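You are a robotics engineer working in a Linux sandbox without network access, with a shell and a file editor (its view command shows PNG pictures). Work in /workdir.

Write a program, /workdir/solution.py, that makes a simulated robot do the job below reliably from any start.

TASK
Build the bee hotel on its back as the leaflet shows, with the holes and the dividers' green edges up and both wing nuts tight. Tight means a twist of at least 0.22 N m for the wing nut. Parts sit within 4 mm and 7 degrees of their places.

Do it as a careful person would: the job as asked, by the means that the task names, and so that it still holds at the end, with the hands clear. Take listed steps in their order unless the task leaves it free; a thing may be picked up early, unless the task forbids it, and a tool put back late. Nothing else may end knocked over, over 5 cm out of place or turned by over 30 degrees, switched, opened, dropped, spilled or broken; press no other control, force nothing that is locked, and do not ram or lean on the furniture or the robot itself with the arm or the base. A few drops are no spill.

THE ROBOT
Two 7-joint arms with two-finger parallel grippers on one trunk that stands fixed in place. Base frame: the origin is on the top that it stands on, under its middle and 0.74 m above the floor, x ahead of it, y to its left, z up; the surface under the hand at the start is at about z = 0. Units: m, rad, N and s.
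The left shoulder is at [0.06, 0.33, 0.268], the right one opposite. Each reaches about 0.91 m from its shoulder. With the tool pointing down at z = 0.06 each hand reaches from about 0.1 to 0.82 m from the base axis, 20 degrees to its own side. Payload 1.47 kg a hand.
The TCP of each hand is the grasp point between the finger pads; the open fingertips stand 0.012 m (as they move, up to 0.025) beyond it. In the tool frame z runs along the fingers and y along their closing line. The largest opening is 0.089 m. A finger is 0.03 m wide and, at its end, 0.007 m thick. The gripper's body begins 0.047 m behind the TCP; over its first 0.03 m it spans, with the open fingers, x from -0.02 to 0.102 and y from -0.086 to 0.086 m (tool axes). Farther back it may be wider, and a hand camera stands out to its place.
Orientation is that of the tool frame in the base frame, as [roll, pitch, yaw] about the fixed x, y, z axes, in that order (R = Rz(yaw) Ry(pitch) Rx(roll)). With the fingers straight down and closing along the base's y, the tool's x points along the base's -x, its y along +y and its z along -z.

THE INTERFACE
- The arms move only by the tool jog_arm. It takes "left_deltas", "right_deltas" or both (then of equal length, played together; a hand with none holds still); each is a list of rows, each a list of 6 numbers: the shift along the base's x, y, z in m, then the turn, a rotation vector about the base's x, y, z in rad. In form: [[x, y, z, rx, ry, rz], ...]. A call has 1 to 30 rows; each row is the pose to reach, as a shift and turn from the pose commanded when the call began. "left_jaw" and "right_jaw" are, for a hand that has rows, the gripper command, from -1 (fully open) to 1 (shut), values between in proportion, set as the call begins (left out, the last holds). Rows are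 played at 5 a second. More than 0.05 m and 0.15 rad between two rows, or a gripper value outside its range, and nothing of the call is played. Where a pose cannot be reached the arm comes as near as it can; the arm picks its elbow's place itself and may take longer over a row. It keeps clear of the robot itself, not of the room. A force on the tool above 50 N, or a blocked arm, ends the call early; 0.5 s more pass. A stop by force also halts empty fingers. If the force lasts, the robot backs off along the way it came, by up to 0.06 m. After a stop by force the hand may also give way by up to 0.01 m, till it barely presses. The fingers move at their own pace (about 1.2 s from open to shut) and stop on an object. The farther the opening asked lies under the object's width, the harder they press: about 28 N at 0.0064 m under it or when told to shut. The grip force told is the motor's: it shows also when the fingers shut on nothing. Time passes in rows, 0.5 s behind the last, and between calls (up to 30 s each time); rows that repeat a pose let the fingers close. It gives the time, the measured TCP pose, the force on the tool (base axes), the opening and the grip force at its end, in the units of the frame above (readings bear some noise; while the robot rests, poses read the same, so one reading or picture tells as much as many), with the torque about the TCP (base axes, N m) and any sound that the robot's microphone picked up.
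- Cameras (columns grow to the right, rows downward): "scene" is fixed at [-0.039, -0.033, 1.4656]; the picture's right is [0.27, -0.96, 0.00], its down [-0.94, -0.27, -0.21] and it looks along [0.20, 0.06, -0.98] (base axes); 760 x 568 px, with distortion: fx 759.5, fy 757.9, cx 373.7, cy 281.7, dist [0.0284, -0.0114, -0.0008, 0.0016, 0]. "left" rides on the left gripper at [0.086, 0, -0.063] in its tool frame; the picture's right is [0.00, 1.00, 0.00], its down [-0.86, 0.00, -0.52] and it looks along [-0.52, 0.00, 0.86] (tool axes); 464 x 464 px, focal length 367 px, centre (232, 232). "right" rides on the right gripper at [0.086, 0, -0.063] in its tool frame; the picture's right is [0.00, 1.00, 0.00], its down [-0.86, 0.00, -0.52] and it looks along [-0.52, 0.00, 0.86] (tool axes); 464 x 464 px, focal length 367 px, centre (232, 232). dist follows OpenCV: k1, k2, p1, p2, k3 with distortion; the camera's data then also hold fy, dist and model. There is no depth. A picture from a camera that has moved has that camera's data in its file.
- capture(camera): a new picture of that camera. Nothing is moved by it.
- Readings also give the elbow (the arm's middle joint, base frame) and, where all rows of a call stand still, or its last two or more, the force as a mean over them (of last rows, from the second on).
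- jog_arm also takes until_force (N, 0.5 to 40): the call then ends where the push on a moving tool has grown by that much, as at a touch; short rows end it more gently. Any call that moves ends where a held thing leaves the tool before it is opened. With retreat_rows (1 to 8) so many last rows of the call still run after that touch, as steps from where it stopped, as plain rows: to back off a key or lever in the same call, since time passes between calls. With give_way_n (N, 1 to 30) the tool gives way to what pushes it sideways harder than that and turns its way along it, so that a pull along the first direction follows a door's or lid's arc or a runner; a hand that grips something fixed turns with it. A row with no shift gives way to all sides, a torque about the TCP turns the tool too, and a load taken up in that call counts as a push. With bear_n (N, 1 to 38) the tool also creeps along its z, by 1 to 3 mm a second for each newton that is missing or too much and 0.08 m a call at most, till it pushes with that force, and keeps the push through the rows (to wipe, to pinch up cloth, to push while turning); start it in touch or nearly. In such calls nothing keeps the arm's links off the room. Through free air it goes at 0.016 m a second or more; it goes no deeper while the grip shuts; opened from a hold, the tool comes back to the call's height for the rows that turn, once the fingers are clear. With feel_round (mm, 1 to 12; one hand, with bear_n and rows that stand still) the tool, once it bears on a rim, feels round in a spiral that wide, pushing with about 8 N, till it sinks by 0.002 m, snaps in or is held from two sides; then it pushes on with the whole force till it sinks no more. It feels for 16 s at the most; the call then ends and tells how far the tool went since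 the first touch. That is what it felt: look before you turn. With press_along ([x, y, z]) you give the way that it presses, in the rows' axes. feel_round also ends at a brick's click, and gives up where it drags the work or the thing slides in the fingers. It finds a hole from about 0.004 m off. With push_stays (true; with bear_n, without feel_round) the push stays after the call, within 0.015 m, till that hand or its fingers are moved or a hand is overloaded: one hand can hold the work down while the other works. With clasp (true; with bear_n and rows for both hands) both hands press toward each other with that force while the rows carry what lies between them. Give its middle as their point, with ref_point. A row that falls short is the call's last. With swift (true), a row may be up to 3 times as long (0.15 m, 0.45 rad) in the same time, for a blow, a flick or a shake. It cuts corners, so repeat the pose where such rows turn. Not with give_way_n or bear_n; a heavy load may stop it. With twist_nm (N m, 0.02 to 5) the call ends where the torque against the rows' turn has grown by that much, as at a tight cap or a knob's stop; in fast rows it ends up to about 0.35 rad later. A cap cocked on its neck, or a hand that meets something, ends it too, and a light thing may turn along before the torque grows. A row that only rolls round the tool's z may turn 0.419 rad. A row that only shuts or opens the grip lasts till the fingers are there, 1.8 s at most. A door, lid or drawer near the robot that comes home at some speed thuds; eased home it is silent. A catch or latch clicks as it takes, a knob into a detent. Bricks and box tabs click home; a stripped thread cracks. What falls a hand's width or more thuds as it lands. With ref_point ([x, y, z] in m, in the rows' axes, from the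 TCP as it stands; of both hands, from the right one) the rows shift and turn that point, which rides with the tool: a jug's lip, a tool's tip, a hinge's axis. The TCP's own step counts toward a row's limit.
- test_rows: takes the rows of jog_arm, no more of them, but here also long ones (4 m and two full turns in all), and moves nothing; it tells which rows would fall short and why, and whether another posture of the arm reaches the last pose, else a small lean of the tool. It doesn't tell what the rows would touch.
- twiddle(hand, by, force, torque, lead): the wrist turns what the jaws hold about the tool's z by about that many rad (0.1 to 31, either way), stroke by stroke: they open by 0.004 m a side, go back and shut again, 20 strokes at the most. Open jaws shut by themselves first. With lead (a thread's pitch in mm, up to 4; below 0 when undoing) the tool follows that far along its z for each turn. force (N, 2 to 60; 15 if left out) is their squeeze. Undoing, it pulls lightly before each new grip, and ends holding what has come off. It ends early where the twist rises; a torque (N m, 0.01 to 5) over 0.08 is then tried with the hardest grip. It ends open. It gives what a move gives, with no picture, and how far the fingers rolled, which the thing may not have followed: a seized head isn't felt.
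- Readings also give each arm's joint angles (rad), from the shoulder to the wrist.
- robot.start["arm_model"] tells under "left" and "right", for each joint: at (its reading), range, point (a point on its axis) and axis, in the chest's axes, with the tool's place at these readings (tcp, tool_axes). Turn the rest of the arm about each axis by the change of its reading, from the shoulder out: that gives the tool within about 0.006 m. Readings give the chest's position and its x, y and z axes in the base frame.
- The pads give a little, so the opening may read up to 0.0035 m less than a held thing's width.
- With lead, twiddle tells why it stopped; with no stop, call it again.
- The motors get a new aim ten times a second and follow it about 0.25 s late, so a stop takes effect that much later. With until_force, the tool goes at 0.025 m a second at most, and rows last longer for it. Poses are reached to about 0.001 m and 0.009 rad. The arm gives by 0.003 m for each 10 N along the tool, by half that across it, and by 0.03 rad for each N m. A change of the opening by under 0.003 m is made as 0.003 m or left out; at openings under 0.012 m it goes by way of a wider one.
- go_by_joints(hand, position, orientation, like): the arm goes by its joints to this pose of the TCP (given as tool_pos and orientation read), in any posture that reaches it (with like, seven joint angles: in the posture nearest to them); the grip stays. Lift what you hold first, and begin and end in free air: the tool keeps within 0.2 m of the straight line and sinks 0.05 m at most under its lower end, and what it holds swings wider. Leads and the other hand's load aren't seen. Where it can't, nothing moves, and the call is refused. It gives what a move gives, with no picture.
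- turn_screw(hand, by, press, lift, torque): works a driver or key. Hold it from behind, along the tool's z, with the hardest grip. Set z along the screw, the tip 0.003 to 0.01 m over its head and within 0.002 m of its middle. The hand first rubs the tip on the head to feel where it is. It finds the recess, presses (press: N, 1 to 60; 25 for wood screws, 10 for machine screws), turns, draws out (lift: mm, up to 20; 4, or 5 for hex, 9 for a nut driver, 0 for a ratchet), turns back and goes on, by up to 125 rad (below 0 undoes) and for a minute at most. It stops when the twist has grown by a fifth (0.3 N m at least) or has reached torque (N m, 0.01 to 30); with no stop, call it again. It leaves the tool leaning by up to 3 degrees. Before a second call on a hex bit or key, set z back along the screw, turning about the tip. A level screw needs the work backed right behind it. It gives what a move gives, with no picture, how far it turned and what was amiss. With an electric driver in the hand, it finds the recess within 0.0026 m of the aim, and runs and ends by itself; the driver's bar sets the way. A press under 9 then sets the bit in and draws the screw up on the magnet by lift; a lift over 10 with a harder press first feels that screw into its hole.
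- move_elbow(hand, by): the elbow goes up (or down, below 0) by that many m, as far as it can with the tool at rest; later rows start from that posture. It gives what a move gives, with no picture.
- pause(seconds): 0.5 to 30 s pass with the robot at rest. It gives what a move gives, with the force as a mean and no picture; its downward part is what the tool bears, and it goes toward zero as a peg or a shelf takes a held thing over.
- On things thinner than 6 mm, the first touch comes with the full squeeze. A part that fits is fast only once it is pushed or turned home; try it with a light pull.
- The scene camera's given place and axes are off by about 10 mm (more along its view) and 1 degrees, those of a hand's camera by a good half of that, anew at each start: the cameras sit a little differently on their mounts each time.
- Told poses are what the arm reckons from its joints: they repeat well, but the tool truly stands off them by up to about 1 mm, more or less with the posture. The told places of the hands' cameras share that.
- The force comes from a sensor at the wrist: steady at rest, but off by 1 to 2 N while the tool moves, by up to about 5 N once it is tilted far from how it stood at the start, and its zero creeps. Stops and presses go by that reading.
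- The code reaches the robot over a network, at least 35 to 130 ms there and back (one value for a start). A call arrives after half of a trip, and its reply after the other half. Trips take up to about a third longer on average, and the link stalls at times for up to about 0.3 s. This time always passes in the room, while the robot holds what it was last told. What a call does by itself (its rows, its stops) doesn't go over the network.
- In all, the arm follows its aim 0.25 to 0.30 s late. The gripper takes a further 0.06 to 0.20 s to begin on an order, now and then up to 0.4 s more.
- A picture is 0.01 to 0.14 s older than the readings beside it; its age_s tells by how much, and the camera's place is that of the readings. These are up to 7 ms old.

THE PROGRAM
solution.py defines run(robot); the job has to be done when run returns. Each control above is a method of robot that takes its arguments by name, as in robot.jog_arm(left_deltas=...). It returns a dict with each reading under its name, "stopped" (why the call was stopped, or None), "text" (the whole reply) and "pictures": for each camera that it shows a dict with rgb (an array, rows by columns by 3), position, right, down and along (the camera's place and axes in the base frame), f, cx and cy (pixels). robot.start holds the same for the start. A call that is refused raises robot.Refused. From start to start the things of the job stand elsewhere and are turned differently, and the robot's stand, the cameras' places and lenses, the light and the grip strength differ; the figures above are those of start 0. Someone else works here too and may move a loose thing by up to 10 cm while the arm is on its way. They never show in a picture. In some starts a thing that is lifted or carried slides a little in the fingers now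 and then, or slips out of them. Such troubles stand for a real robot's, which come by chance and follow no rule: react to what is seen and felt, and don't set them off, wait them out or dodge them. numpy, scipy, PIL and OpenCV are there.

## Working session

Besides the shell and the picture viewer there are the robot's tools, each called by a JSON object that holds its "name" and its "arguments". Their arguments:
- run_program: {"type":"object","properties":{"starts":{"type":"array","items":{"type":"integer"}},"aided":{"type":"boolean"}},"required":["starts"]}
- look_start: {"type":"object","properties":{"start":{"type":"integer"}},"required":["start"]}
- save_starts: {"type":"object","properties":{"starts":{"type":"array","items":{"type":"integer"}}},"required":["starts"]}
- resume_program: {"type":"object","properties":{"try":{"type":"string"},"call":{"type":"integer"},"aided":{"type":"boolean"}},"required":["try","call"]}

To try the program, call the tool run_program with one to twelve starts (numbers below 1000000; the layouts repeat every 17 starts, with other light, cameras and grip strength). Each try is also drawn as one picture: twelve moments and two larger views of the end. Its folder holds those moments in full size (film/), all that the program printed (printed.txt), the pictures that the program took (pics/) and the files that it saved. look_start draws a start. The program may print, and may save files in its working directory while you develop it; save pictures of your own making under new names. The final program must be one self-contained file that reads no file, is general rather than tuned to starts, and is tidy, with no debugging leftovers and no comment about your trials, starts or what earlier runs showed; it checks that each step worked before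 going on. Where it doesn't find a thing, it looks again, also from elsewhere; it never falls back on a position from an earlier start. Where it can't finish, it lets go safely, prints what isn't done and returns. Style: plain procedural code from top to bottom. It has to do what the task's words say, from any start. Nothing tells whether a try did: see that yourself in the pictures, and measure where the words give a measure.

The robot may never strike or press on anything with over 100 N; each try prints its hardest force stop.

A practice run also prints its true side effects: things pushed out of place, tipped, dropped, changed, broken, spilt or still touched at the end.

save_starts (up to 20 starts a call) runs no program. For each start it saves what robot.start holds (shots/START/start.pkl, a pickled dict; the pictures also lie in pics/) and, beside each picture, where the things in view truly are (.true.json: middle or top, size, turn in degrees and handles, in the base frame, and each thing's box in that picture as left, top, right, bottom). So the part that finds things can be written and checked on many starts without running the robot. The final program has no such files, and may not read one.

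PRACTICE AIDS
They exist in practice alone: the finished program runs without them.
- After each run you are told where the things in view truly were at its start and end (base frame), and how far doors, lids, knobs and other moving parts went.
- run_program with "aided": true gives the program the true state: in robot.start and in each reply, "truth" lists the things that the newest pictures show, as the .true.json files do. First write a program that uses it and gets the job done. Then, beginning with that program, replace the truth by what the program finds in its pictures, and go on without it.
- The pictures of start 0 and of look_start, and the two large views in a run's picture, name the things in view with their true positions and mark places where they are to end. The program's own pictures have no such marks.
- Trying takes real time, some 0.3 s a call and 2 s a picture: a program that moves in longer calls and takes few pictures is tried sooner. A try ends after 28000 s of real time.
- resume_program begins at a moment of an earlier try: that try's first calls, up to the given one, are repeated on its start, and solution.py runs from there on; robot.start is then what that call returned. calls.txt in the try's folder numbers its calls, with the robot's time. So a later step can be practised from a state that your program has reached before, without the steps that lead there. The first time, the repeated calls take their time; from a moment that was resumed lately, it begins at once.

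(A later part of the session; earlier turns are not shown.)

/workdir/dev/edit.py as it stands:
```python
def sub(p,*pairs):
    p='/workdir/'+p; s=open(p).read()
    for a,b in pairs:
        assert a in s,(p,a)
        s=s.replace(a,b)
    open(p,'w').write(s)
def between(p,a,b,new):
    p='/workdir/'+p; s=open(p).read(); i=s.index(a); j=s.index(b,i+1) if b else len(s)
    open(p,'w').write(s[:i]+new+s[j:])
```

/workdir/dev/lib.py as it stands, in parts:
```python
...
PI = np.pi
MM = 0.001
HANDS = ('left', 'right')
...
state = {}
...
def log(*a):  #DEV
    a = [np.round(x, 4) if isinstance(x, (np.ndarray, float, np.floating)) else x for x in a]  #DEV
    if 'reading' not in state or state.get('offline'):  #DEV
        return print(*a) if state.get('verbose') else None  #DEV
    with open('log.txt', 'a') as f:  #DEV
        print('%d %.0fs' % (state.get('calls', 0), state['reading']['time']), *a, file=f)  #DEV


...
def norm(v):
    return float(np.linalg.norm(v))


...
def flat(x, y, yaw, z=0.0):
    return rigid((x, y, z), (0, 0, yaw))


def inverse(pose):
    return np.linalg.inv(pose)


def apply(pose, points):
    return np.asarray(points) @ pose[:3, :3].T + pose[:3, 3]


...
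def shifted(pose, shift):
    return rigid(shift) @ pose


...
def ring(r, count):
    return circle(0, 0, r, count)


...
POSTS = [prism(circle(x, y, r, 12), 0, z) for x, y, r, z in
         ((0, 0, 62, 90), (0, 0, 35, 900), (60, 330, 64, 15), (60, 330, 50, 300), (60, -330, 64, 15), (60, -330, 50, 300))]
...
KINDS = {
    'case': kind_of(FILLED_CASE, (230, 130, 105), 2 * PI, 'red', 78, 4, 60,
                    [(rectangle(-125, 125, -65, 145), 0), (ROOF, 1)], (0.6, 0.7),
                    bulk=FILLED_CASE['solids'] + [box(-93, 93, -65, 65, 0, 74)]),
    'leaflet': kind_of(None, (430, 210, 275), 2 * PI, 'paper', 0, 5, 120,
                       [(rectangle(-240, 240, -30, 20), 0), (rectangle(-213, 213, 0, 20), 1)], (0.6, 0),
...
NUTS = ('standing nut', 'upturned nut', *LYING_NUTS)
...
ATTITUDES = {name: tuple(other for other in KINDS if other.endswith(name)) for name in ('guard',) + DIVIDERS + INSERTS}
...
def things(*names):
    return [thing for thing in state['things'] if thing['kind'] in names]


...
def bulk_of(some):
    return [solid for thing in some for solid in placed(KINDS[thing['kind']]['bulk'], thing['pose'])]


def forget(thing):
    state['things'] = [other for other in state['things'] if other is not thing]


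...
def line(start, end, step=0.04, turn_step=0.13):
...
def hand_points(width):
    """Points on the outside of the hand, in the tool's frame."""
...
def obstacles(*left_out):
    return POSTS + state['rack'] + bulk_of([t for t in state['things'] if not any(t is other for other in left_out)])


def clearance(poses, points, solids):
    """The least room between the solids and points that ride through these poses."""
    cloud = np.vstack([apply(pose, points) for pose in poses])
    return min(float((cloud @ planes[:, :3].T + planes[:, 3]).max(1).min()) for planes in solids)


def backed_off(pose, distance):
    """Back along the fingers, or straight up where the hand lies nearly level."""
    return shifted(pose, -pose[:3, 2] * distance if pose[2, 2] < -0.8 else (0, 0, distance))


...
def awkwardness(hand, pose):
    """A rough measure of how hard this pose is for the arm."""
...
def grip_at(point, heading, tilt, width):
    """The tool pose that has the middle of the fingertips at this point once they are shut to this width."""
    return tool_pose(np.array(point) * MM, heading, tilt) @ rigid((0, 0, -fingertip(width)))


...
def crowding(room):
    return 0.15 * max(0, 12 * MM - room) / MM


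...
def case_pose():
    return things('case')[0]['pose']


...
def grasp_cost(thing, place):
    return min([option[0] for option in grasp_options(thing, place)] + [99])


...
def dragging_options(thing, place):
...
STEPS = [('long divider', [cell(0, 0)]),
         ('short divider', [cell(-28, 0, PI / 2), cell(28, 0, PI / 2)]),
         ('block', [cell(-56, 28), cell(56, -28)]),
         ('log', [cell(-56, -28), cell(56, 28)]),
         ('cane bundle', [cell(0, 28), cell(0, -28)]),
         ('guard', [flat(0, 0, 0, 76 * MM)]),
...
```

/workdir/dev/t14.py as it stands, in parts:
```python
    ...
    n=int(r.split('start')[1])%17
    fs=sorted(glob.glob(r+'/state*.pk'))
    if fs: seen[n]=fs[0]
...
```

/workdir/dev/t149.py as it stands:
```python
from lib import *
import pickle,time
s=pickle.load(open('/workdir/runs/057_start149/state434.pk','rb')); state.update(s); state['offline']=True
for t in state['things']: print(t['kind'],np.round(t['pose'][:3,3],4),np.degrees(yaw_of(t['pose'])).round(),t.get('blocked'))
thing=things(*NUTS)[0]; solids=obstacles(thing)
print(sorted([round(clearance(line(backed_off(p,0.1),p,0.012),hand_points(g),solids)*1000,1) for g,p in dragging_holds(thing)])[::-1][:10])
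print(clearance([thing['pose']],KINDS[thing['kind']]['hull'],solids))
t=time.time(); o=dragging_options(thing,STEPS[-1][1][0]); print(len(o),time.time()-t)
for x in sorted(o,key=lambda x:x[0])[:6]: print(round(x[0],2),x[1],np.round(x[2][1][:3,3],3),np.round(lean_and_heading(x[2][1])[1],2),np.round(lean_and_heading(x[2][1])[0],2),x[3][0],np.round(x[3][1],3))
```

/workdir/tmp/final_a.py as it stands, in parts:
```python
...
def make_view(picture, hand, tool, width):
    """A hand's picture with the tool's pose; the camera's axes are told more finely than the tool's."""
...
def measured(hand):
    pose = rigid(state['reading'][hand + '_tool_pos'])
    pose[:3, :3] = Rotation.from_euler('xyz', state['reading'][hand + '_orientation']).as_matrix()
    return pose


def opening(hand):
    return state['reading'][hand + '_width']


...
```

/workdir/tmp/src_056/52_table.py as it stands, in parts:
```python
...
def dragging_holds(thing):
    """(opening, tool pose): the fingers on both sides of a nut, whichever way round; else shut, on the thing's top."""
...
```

View /workdir/tmp/a.png

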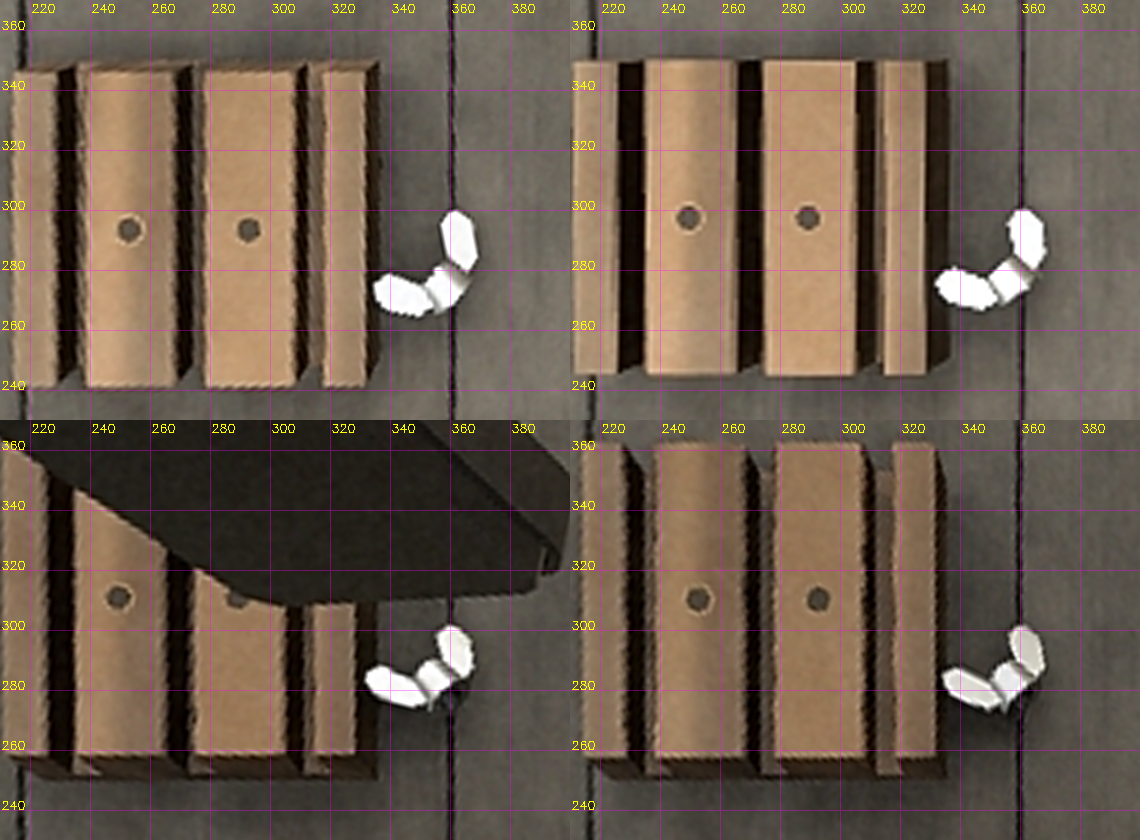

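```bash
cd /workdir/dev && cat > mc.py <<'E'
from lib import *
import pickle,time,sys,glob,collections
from multiprocessing import Pool
kinds=sys.argv[1].split(','); N=int(sys.argv[2])
runs=sorted(glob.glob('/workdir/runs/057_*'))
def one(seed):
    rng=np.random.default_rng(seed); r=runs[seed%len(runs)]
    name=kinds[(seed//len(runs))%len(kinds)]
    fs=sorted(glob.glob(r+'/state*.pk')); 
    want=10 if 'nut' in name else (0 if 'long' in name else 2 if 'short' in name else 5)
    for f in fs:
        s=pickle.load(open(f,'rb'))
        if len(s['done'])==want: break
    state.update(s); state['offline']=True; state['tried']=[]; state['held']=None
    if 'divider' in name: forget(things(name.replace('flat ',''))[0])
    groups={'post':POSTS,'rack':state['rack'],'case':bulk_of(things('case')),'leaflet':bulk_of(things('leaflet')),'other':bulk_of([t for t in state['things'] if t['kind'] not in('case','leaflet')])}
    groups={k:v for k,v in groups.items() if v}
    hull=KINDS[name]['hull']; solids=obstacles()
    while True:
        pose=flat(rng.uniform(0.08,0.62),rng.uniform(-0.5,0.5),rng.uniform(-PI,PI))
        c=clearance([pose],hull,solids)
        if -0.001<c<0.008 and clearance([pose],np.array([[0,0,0.004]]),solids)>0: break
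    near=min(groups,key=lambda k:clearance([pose],hull,groups[k]))
    thing={'kind':name,'pose':pose}; state['things'].append(thing)
    place=[p for n,ps in STEPS for p in ps if name in ATTITUDES[n]][0]
    g=grasp_cost(thing,place); t=time.time(); d=None
    if g>9: d=min([o[0] for o in dragging_options(thing,place)]+[99])
    return seed,name,near,np.round(pose[:2,3],3).tolist(),round(g,1),d and round(d,1),round(time.time()-t,1)
with Pool(8) as p: R=p.map(one,range(N),1)
c=collections.Counter((r[1],r[2],'grasp' if r[4]<=9 else 'drag' if r[5]<14 else 'FAIL') for r in R)
for k in sorted(set(k[:2] for k in c)): print(k,{o:c[k+(o,)] for o in('grasp','drag','FAIL')})
print([r for r in R if r[5] and r[5]>=14][:25]); print('slowest',max(r[6] for r in R))
E
nproc; time OMP_NUM_THREADS=1 OPENBLAS_NUM_THREADS=1 python3 mc.py "lying nut,standing nut" 144
```

```text
2
('lying nut', 'case') {'grasp': 3, 'drag': 8, 'FAIL': 4}
('lying nut', 'leaflet') {'grasp': 6, 'drag': 5, 'FAIL': 9}
('lying nut', 'other') {'grasp': 3, 'drag': 10, 'FAIL': 3}
('lying nut', 'post') {'grasp': 0, 'drag': 5, 'FAIL': 8}
('lying nut', 'rack') {'grasp': 2, 'drag': 2, 'FAIL': 4}
('standing nut', 'case') {'grasp': 1, 'drag': 10, 'FAIL': 11}
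('standing nut', 'leaflet') {'grasp': 1, 'drag': 7, 'FAIL': 16}
('standing nut', 'other') {'grasp': 1, 'drag': 7, 'FAIL': 1}
('standing nut', 'post') {'grasp': 0, 'drag': 3, 'FAIL': 8}
('standing nut', 'rack') {'grasp': 0, 'drag': 4, 'FAIL': 2}
[(1, 'lying nut', 'case', [0.277, -0.052], 99, 99, 7.6), (5, 'lying nut', 'leaflet', [0.536, -0.108], 99, 99, 4.3), (11, 'lying nut', 'post', [0.118, -0.37], 99, 99, 8.3), (12, 'standing nut', 'leaflet', [0.551, -0.092], 99, 99, 0.9), (13, 'standing nut', 'leaflet', [0.52, -0.002], 99, 99, 0.9), (14, 'standing nut', 'leaflet', [0.544, 0.141], 99, 99, 0.9), (15, 'standing nut', 'leaflet', [0.549, 0.066], 99, 99, 0.8), (18, 'standing nut', 'case', [0.418, 0.138], 99, 99, 0.9), (21, 'standing nut', 'case', [0.434, -0.06], 99, 99, 0.8), (23, 'standing nut', 'case', [0.29, 0.04], 99, 99, 1.1), (25, 'lying nut', 'leaflet', [0.615, 0.287], 99, 99, 7.8), (26, 'lying nut', 'rack', [0.254, 0.28], 99, 99, 7.2), (27, 'lying nut', 'case', [0.309, 0.201], 99, 99, 5.1), (28, 'lying nut', 'rack', [0.246, 0.368], 99, 99, 9.1), (29, 'lying nut', 'leaflet', [0.551, -0.046], 99, 99, 5.6), (30, 'lying nut', 'leaflet', [0.494, 0.111], 99, 99, 6.1), (34, 'lying nut', 'post', [0.088, -0.393], 99, 99, 8.9), (39, 'standing nut', 'rack', [0.36, 0.336], 99, 99, 1.1), (40, 'standing nut', 'post', [0.097, -0.268], 99, 99, 1.1), (41, 'standing nut', 'leaflet', [0.548, 0.015], 99, 99, 1.0), (45, 'standing nut', 'leaflet', [0.471, 0.029], 99, 99, 0.7), (52, 'lying nut', 'leaflet', [0.546, -0.088], 99, 99, 7.8), (53, 'lying nut', 'post', [0.123, 0.306], 99, 99, 6.7), (54, 'lying nut', 'case', [0.2, 0.019], 99, 99, 4.5), (56, 'lying nut', 'case', [0.48, -0.031], 99, 99, 6.5)]
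slowest 20.5
real	1m28.437s
user	2m54.501s
sys	0m0.128s
```

```bash
cd /workdir/dev && cat > e.py <<'E'
from edit import *
between('src/52_table.py','def dragging_holds','def drag_clear','''def dragging_holds(thing):
    """(cost, opening, tool pose): the fingers on both sides of a nut, whichever way round and also off its middle;
    else shut, on the thing's top."""
    if thing['kind'] in NUTS:
        return [(1.5 * abs(np.sin(heading)) + 2 * abs(tilt) + 0.15 * abs(aside), min(50, 32 + 38 * abs(np.sin(heading))) * MM,
                 thing['pose'] @ flat(0, 0, heading) @ grip_at((aside, 0, 2 + 15 * abs(tilt)), 0, tilt, 16 * MM))
                for heading in np.arange(24) * PI / 12 for tilt in (0, 0.3, -0.3) for aside in (0, 7, -7, 13, -13)]
    top = apply(thing['pose'], (0, 0, KINDS[thing['kind']]['height'])) / MM
    return [(0, 0, grip_at(top, heading, 0, 0)) for heading in np.arange(8) * PI / 4]


def dragging_options(thing, place):
    hull, start, solids, holds, options = KINDS[thing['kind']]['hull'], thing['pose'], obstacles(thing), [], []
    for cost, gap, pose in dragging_holds(thing):
        room = clearance(line(backed_off(pose, 0.1), pose, 0.012), hand_points(gap), solids)
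        if room > 2 * MM:
            holds.append((cost + crowding(room) + min(awkwardness(hand, pose) for hand in HANDS), cost, gap, pose))
    holds = sorted(holds, key=lambda hold: hold[0])[:12]
    apart = [solid for solid in solids if clearance([start], hull, [solid]) > -2 * MM]
    for shift in [(x, y, 0) for distance in (0.03, 0.06, 0.1) for x, y in ring(distance, 12) if holds]:
        if clearance(line(start, shifted(start, shift), 0.01), hull, apart) > -2 * MM:
            thing['pose'] = shifted(start, shift)
            ahead = grasp_cost(thing, place) + 10 * norm(shift)
            for _, cost, gap, pose in holds if ahead < 99 else ():
                end = shifted(pose, shift)
                way = [pose] + line(pose, end, 0.02) + line(end, backed_off(end, 0.1), 0.02)
                room = clearance(way, hand_points(gap), solids)
                if room > 2 * MM:
                    options += [(ahead + cost + crowding(room) + awkwardness(hand, pose), hand,
                                 [backed_off(pose, 0.1), pose, end], (gap, shift)) for hand in HANDS]
    thing['pose'] = start
    return options


''')
E
python3 e.py && cd .. && python3 dev/build.py --lib && cd dev && sed -i '/^print(sorted/d' t149.py && python3 t149.py && sed -i 's/r\[5\]<14/r[5]<17/; s/r\[5\]>=14/r[5]>=17/; s/Pool(8)/Pool(2)/' mc.py && time OMP_NUM_THREADS=1 OPENBLAS_NUM_THREADS=1 python3 mc.py "lying nut,standing nut" 144
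```

```text
case [0.3204 0.0581 0.    ] -90.0 None
leaflet [ 0.5544 -0.0106  0.    ] -84.0 None
nut on its right wing [0.3561 0.282  0.    ] -138.0 3
0.0007302729908184591
352 2.841754913330078
5.22 left [0.37  0.285 0.031] 0.21 [-0.06  0.29  0.  ] 0.05 [ 0.03  -0.052  0.   ]
5.24 left [0.376 0.286 0.031] 0.21 [-0.06  0.29  0.  ] 0.05 [ 0.03  -0.052  0.   ]
5.62 left [0.364 0.282 0.031] -0.05 [0.02 0.3  0.  ] 0.05 [0.052 0.03  0.   ]
5.63 left [0.371 0.281 0.031] -0.05 [0.02 0.3  0.  ] 0.05 [0.052 0.03  0.   ]
5.7 left [0.364 0.282 0.031] -0.05 [0.02 0.3  0.  ] 0.05 [0.05  0.087 0.   ]
5.7 left [0.371 0.281 0.031] -0.05 [0.02 0.3  0.  ] 0.05 [0.05  0.087 0.   ]
('lying nut', 'case') {'grasp': 3, 'drag': 11, 'FAIL': 1}
('lying nut', 'leaflet') {'grasp': 6, 'drag': 13, 'FAIL': 1}
('lying nut', 'other') {'grasp': 3, 'drag': 13, 'FAIL': 0}
('lying nut', 'post') {'grasp': 0, 'drag': 13, 'FAIL': 0}
('lying nut', 'rack') {'grasp': 2, 'drag': 6, 'FAIL': 0}
('standing nut', 'case') {'grasp': 1, 'drag': 20, 'FAIL': 1}
('standing nut', 'leaflet') {'grasp': 1, 'drag': 15, 'FAIL': 8}
('standing nut', 'other') {'grasp': 1, 'drag': 8, 'FAIL': 0}
('standing nut', 'post') {'grasp': 0, 'drag': 11, 'FAIL': 0}
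('standing nut', 'rack') {'grasp': 0, 'drag': 6, 'FAIL': 0}
[(5, 'lying nut', 'leaflet', [0.536, -0.108], 99, 99, 1.8), (13, 'standing nut', 'leaflet', [0.52, -0.002], 99, 99, 1.1), (15, 'standing nut', 'leaflet', [0.549, 0.066], 99, 99, 1.1), (45, 'standing nut', 'leaflet', [0.471, 0.029], 99, 99, 1.1), (54, 'lying nut', 'case', [0.2, 0.019], 99, 99, 1.0), (65, 'standing nut', 'leaflet', [0.544, -0.088], 99, 99, 1.1), (66, 'standing nut', 'case', [0.426, 0.061], 99, 99, 1.0), (69, 'standing nut', 'leaflet', [0.477, -0.023], 99, 99, 1.0), (86, 'standing nut', 'leaflet', [0.555, 0.078], 99, 99, 1.0), (93, 'standing nut', 'leaflet', [0.487, 0.015], 99, 99, 1.0), (108, 'standing nut', 'leaflet', [0.56, 0.031], 99, 99, 1.0)]
slowest 5.9
real	2m40.931s
user	5m18.896s
sys	0m0.115s
```

```bash
cd /workdir/dev && time OMP_NUM_THREADS=1 OPENBLAS_NUM_THREADS=1 timeout 560 python3 mc.py "lying block,lying log,flat short divider,flat long divider,block,upturned log" 144
```

```text
('block', 'case') {'grasp': 4, 'drag': 0, 'FAIL': 0}
('block', 'leaflet') {'grasp': 2, 'drag': 1, 'FAIL': 0}
('block', 'other') {'grasp': 11, 'drag': 0, 'FAIL': 0}
('block', 'post') {'grasp': 1, 'drag': 0, 'FAIL': 0}
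('block', 'rack') {'grasp': 5, 'drag': 0, 'FAIL': 0}
('flat long divider', 'case') {'grasp': 1, 'drag': 1, 'FAIL': 0}
('flat long divider', 'leaflet') {'grasp': 1, 'drag': 1, 'FAIL': 0}
('flat long divider', 'other') {'grasp': 16, 'drag': 2, 'FAIL': 0}
('flat long divider', 'rack') {'grasp': 2, 'drag': 0, 'FAIL': 0}
('flat short divider', 'case') {'grasp': 2, 'drag': 0, 'FAIL': 0}
('flat short divider', 'leaflet') {'grasp': 1, 'drag': 0, 'FAIL': 0}
('flat short divider', 'other') {'grasp': 15, 'drag': 1, 'FAIL': 0}
('flat short divider', 'post') {'grasp': 4, 'drag': 0, 'FAIL': 0}
('flat short divider', 'rack') {'grasp': 1, 'drag': 0, 'FAIL': 0}
('lying block', 'leaflet') {'grasp': 1, 'drag': 1, 'FAIL': 0}
('lying block', 'other') {'grasp': 9, 'drag': 6, 'FAIL': 0}
('lying block', 'post') {'grasp': 2, 'drag': 0, 'FAIL': 4}
('lying block', 'rack') {'grasp': 1, 'drag': 0, 'FAIL': 0}
('lying log', 'case') {'grasp': 1, 'drag': 0, 'FAIL': 0}
('lying log', 'leaflet') {'grasp': 1, 'drag': 2, 'FAIL': 0}
('lying log', 'other') {'grasp': 10, 'drag': 6, 'FAIL': 0}
('lying log', 'rack') {'grasp': 2, 'drag': 2, 'FAIL': 0}
('upturned log', 'case') {'grasp': 3, 'drag': 0, 'FAIL': 0}
('upturned log', 'leaflet') {'grasp': 5, 'drag': 0, 'FAIL': 0}
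('upturned log', 'other') {'grasp': 11, 'drag': 0, 'FAIL': 0}
('upturned log', 'rack') {'grasp': 5, 'drag': 0, 'FAIL': 0}
[(3, 'lying block', 'post', [0.126, -0.263], 99, 99, 0.0), (74, 'lying block', 'post', [0.082, 0.248], 99, 99, 0.0), (79, 'lying block', 'post', [0.099, -0.413], 99, 99, 0.0), (83, 'lying block', 'post', [0.155, 0.349], np.float64(9.4), 99, 0.0)]
slowest 3.4
real	0m30.325s
user	0m59.711s
sys	0m0.092s
```

```bash
cd /workdir/dev && cat > e.py <<'E'
from edit import *
sub('src/52_table.py',("""    return [(0, 0, grip_at(top, heading, 0, 0)) for heading in np.arange(8) * PI / 4]
""","""    return [(8 * abs(tilt), 0, grip_at(top + (0, 0, 15 * abs(tilt)), heading, tilt, 0))
            for heading in np.arange(8) * PI / 4 for tilt in (0, 0.25, -0.25)]
"""))
E
python3 e.py && cd .. && grep -n -A6 "^def look(" src/*.py; python3 dev/build.py --lib && cd dev && OMP_NUM_THREADS=1 OPENBLAS_NUM_THREADS=1 timeout 300 python3 mc.py "lying block" 84; cd ..; cat dev/build.py; python3 dev/build.py runs/057_start149/state434.pk
```

```text
src/40_plan.py:177:def look(hand):
src/40_plan.py-178-    reply = call('capture', camera=hand)
src/40_plan.py-179-    view = make_view(reply['pictures'][hand], hand, measured(hand), opening(hand))
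src/40_plan.py-180-    pickle.dump(dict(P=reply['pictures'][hand], truth=reply.get('truth'), tool=measured(hand), width=opening(hand), hand=hand, mount=state['mount'], cast=state['cast'], things=state['things'], held=state['held'], done=state['done']), open('v%03d_%s.pkl' % (state['calls'], hand), 'wb'))  #DEV
src/40_plan.py-181-    return view
src/40_plan.py-182-
src/40_plan.py-183-
('lying block', 'case') {'grasp': 1, 'drag': 3, 'FAIL': 0}
('lying block', 'leaflet') {'grasp': 3, 'drag': 6, 'FAIL': 0}
('lying block', 'other') {'grasp': 26, 'drag': 20, 'FAIL': 0}
('lying block', 'post') {'grasp': 4, 'drag': 5, 'FAIL': 0}
('lying block', 'rack') {'grasp': 8, 'drag': 8, 'FAIL': 0}
[]
slowest 2.8
import sys,glob,re
final='--final' in sys.argv
parts=[a for a in sys.argv[1:] if not a.startswith('--')]
src=''.join(open(f).read() for f in sorted(glob.glob('/workdir/src/*.py')))
import base64,zlib
for p in parts:
    if p.endswith('.pk'): src+="\nimport base64,zlib\nRESUME=pickle.loads(zlib.decompress(base64.b64decode(%r)))\n"%base64.b64encode(zlib.compress(open(p,'rb').read()))
    else: src+='\n\n'+open(p).read()
if final:
    src=''.join(l for l in src.splitlines(True) if '#DEV' not in l)
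    src=src.replace('.Refused as e:','.Refused:')
    src=re.sub(r'\n{4,}','\n\n\n',src).rstrip()+'\n'
out='/workdir/dev/lib.py' if '--lib' in sys.argv else '/workdir/solution.py'
open(out,'w').write(src); compile(src,out,'exec')
```

{"name": "resume_program", "arguments": {"try": "057_start149", "call": 434, "aided": true}}

```text
start 149: the program ran to its end; ended at 979 s after 170 calls; force stops 0; side effects: none; picture: runs/058_start149/film.png
truly, at the start (base frame, m): hotel case middle [0.351, 0.059, 0.053], turned -89.0 degrees; long divider middle [0.318, 0.3, 0.039], turned -90.0 degrees; short divider middle [0.242, 0.3, 0.039], turned -90.0 degrees; short divider middle [0.28, 0.3, 0.039], turned -90.0 degrees; drilled block middle [0.407, -0.156, 0.033], turned -99.0 degrees; drilled block middle [0.49, -0.137, 0.033], turned 160.0 degrees; drilled log middle [0.346, -0.31, 0.033], turned 121.0 degrees; drilled log middle [0.121, -0.162, 0.033], turned -58.0 degrees; cane bundle middle [0.264, -0.38, 0.033], turned -38.0 degrees; cane bundle middle [0.326, -0.133, 0.033], turned 174.0 degrees; mesh guard middle [0.571, 0.414, 0.01], turned 33.0 degrees; wing nut middle [0.43, -0.264, 0.008], turned 44.0 degrees; wing nut middle [0.16, -0.022, 0.008], turned 41.0 degrees; leaflet middle [0.654, 0.0, 0.133], turned -85.0 degrees
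truly, at the end (base frame, m): hotel case middle [0.352, 0.059, 0.053], turned -90.0 degrees; long divider middle [0.321, 0.058, 0.041], turned -89.0 degrees; short divider middle [0.321, 0.03, 0.041], turned -180.0 degrees; short divider middle [0.32, 0.086, 0.041], turned 0.0 degrees; drilled block middle [0.292, 0.001, 0.041], turned 1.0 degrees; drilled block middle [0.347, 0.114, 0.041], turned -90.0 degrees; drilled log middle [0.292, 0.114, 0.041], turned -146.0 degrees; drilled log middle [0.35, 0.001, 0.041], turned -35.0 degrees; cane bundle middle [0.294, 0.058, 0.041], turned 23.0 degrees; cane bundle middle [0.348, 0.058, 0.041], turned 157.0 degrees; mesh guard middle [0.32, 0.058, 0.086], turned -90.0 degrees; wing nut middle [0.321, -0.045, 0.106], turned 155.0 degrees; wing nut middle [0.32, 0.163, 0.106], turned -171.0 degrees
```

```bash
cd /workdir; grep "drag\|TROUBLE\|pick\|proof\|tight at" runs/058_start149/log.txt | sed 's/  */ /g' | cut -c1-150; cd dev; cat > slips.py <<'E'
from lib import *
import glob,pickle,re,os
for r in sorted(glob.glob('/workdir/runs/0[2-5]*')):
    if not os.path.exists(r+'/log.txt'): continue
    for l in open(r+'/log.txt'):
        m=re.match(r'\s*(\d+)\s+\d+s TROUBLE the (.*) has slipped out',l)
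        if m:
            f=r+'/state%03d.pk'%int(m[1])
            if not os.path.exists(f): continue
            s=pickle.load(open(f,'rb')); state.update(s); p=s.get('last seen')
            if p is None: continue
            c=apply(inverse(case_pose()),p); over=abs(c[0])<0.115 and -0.07<c[1]<0.12
            rack=bool(s['rack']) and clearance([flat(p[0],p[1],0,0.01)],np.zeros((1,3)),s['rack'])<0
            print(r[-12:],m[2],'z%.2f'%p[2],'CASE' if over else '','RACK' if rack else '')
E
python3 slips.py | awk '{k=$0; sub(/^[^ ]* /,"",k); print k}' | sed 's/z0\.[0-9]*//' | sort | uniq -c; python3 slips.py | grep "CASE\|RACK"
```

```text
441 713s drag nut on its right wing left 5.2248 0.05 [ 0.03 -0.052 0. ]
448 729s dragged True 0.0099 [ 29.7829 -51.8181 0.5342] [-1.6 2.8 4.1]
456 746s pick nut on its right wing right cost 1.5739 at [0.3857 0.2299] lean 0.15 [0.962, 0.822, 0.253, 1.19, -0.346, 1.227, -1.037]
463 760s pick nut on its right wing left cost 2.5342 at [0.3852 0.2346] lean 0.3 [-0.017, -0.337, 0.101, 2.784, 0.524, 0.674, 1.456]
472 770s TROUBLE the grip on the nut on its right wing is not as it should be
477 777s pick nut on its right wing left cost 2.8092 at [0.385 0.2353] lean 0.3 [-0.03, -0.33, 0.105, 2.777, 0.525, 0.681, 1.428]
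479 778s TROUBLE the nut on its right wing does not stand as it did
482 784s TROUBLE the standing nut cannot be reached
484 787s drag standing nut left 0.9346 0.032 [0.052 0.03 0. ]
491 804s dragged True 0.016 [5.22977e+01 2.97364e+01 9.10000e-03] [ 0. 0. -0.1]
495 810s pick standing nut left cost 0.0046 at [0.4373 0.2433] lean 0.0 [0.024, -0.086, 0.202, 2.508, 0.026, 0.719, -0.234]
597 971s proof [0.16, 0.17, 0.23, 0.24, 0.16, 0.25, 0.26, 0.3, 0.27, 0.4, 0.36]
599 972s tight at 95.553 TRUE [ 0.1 0.9 -0.1] yaw 0.7 tilt 0
     11 block   
      1 block  CASE 
     12 cane bundle   
      1 cane bundle  CASE 
      7 guard   
      6 log   
      2 log  CASE 
      1 long divider   
      3 long divider   RACK
      1 long divider  CASE 
      2 lying log   
     16 lying nut   
      5 nut on both wings   
      6 short divider   
      9 standing nut   
      1 upturned nut   
/028_start25 long divider z0.01  RACK
/031_start31 log z0.20 CASE 
/033_start45 long divider z0.15  RACK
/037_start55 long divider z0.14 CASE 
/042_start56 cane bundle z0.20 CASE 
051_start120 long divider z0.13  RACK
051_start120 block z0.20 CASE 
057_start155 log z0.20 CASE 
```

```bash
cd /workdir/dev && cat > e.py <<'E'
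from edit import *
sub('src/40_plan.py',("    view = make_view(reply['pictures'][hand], hand, measured(hand), opening(hand))\n",""),
    ("'wb'))  #DEV\n    return view\n","'wb'))  #DEV\n    return make_view(reply['pictures'][hand], hand, measured(hand), opening(hand))\n"))
sub('src/52_table.py',("""        return [(1.5 * abs(np.sin(heading)) + 2 * abs(tilt) + 0.15 * abs(aside), min(50, 32 + 38 * abs(np.sin(heading))) * MM,
""","""        return [(1.5 * abs(np.sin(heading)) + 2 * abs(tilt) + 0.15 * abs(aside),
                 min(50, 32 + 38 * abs(np.sin(heading))) * MM,
"""))
E
python3 e.py && cd .. && python3 dev/build.py --final && python3 dev/lint.py; diff tmp/final_a.py solution.py; awk '{ if (length>m) m=length } END {print m}' solution.py; grep -n "truth\|pickle\|open(\|DEV\|RESUME" solution.py; cp solution.py tmp/final_b.py; cp -r src tmp/src_059
```

```text
unused global run
undefined set()
[(596, "        image = np.dstack([100 * np.log(channel(view, 'light') + 0.1), 40 * channel(view, 'wood')])")]
blank runs 0
1107,1108c1107
<     view = make_view(reply['pictures'][hand], hand, measured(hand), opening(hand))
<     return view
---
>     return make_view(reply['pictures'][hand], hand, measured(hand), opening(hand))
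1588c1587,1588
<     """(opening, tool pose): the fingers on both sides of a nut, whichever way round; else shut, on the thing's top."""
---
>     """(cost, opening, tool pose): the fingers on both sides of a nut, whichever way round and also off its middle;
>     else shut, on the thing's top."""
1590,1592c1590,1593
<         return [(min(50, 32 + 38 * abs(np.sin(heading))) * MM,
<                  thing['pose'] @ grip_at((0, 0, 2 + 15 * abs(tilt)), heading, tilt, 16 * MM))
<                 for heading in np.arange(12) * PI / 6 for tilt in (0, 0.3, -0.3)]
---
>         return [(1.5 * abs(np.sin(heading)) + 2 * abs(tilt) + 0.15 * abs(aside),
>                  min(50, 32 + 38 * abs(np.sin(heading))) * MM,
>                  thing['pose'] @ flat(0, 0, heading) @ grip_at((aside, 0, 2 + 15 * abs(tilt)), 0, tilt, 16 * MM))
>                 for heading in np.arange(24) * PI / 12 for tilt in (0, 0.3, -0.3) for aside in (0, 7, -7, 13, -13)]
1594c1595,1596
<     return [(0, grip_at(top, heading, 0, 0)) for heading in np.arange(8) * PI / 4]
---
>     return [(8 * abs(tilt), 0, grip_at(top + (0, 0, 15 * abs(tilt)), heading, tilt, 0))
>             for heading in np.arange(8) * PI / 4 for tilt in (0, 0.25, -0.25)]
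1598,1600c1600,1605
<     hull, start, solids, options = KINDS[thing['kind']]['hull'], thing['pose'], obstacles(thing), []
<     holds = [(gap, pose) for gap, pose in dragging_holds(thing)
<              if clearance(line(backed_off(pose, 0.1), pose, 0.012), hand_points(gap), solids) > 2 * MM]
---
>     hull, start, solids, holds, options = KINDS[thing['kind']]['hull'], thing['pose'], obstacles(thing), [], []
>     for cost, gap, pose in dragging_holds(thing):
>         room = clearance(line(backed_off(pose, 0.1), pose, 0.012), hand_points(gap), solids)
>         if room > 2 * MM:
>             holds.append((cost + crowding(room) + min(awkwardness(hand, pose) for hand in HANDS), cost, gap, pose))
>     holds = sorted(holds, key=lambda hold: hold[0])[:12]
1602c1607
<     for shift in [(x, y, 0) for distance in (0.03, 0.06, 0.1) for x, y in ring(distance, 12)]:
---
>     for shift in [(x, y, 0) for distance in (0.03, 0.06, 0.1) for x, y in ring(distance, 12) if holds]:
1605,1606c1610,1611
<             cost = grasp_cost(thing, place) + 10 * norm(shift)
<             for gap, pose in holds if cost < 99 else ():
---
>             ahead = grasp_cost(thing, place) + 10 * norm(shift)
>             for _, cost, gap, pose in holds if ahead < 99 else ():
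1611,1613c1616,1617
<                     effort = cost + crowding(room) + 20 * gap + 2 * norm(lean_and_heading(pose)[0])
<                     options += [(effort + awkwardness(hand, pose), hand, [backed_off(pose, 0.1), pose, end], (gap, shift))
<                                 for hand in HANDS]
---
>                     options += [(ahead + cost + crowding(room) + awkwardness(hand, pose), hand,
>                                  [backed_off(pose, 0.1), pose, end], (gap, shift)) for hand in HANDS]
126
```

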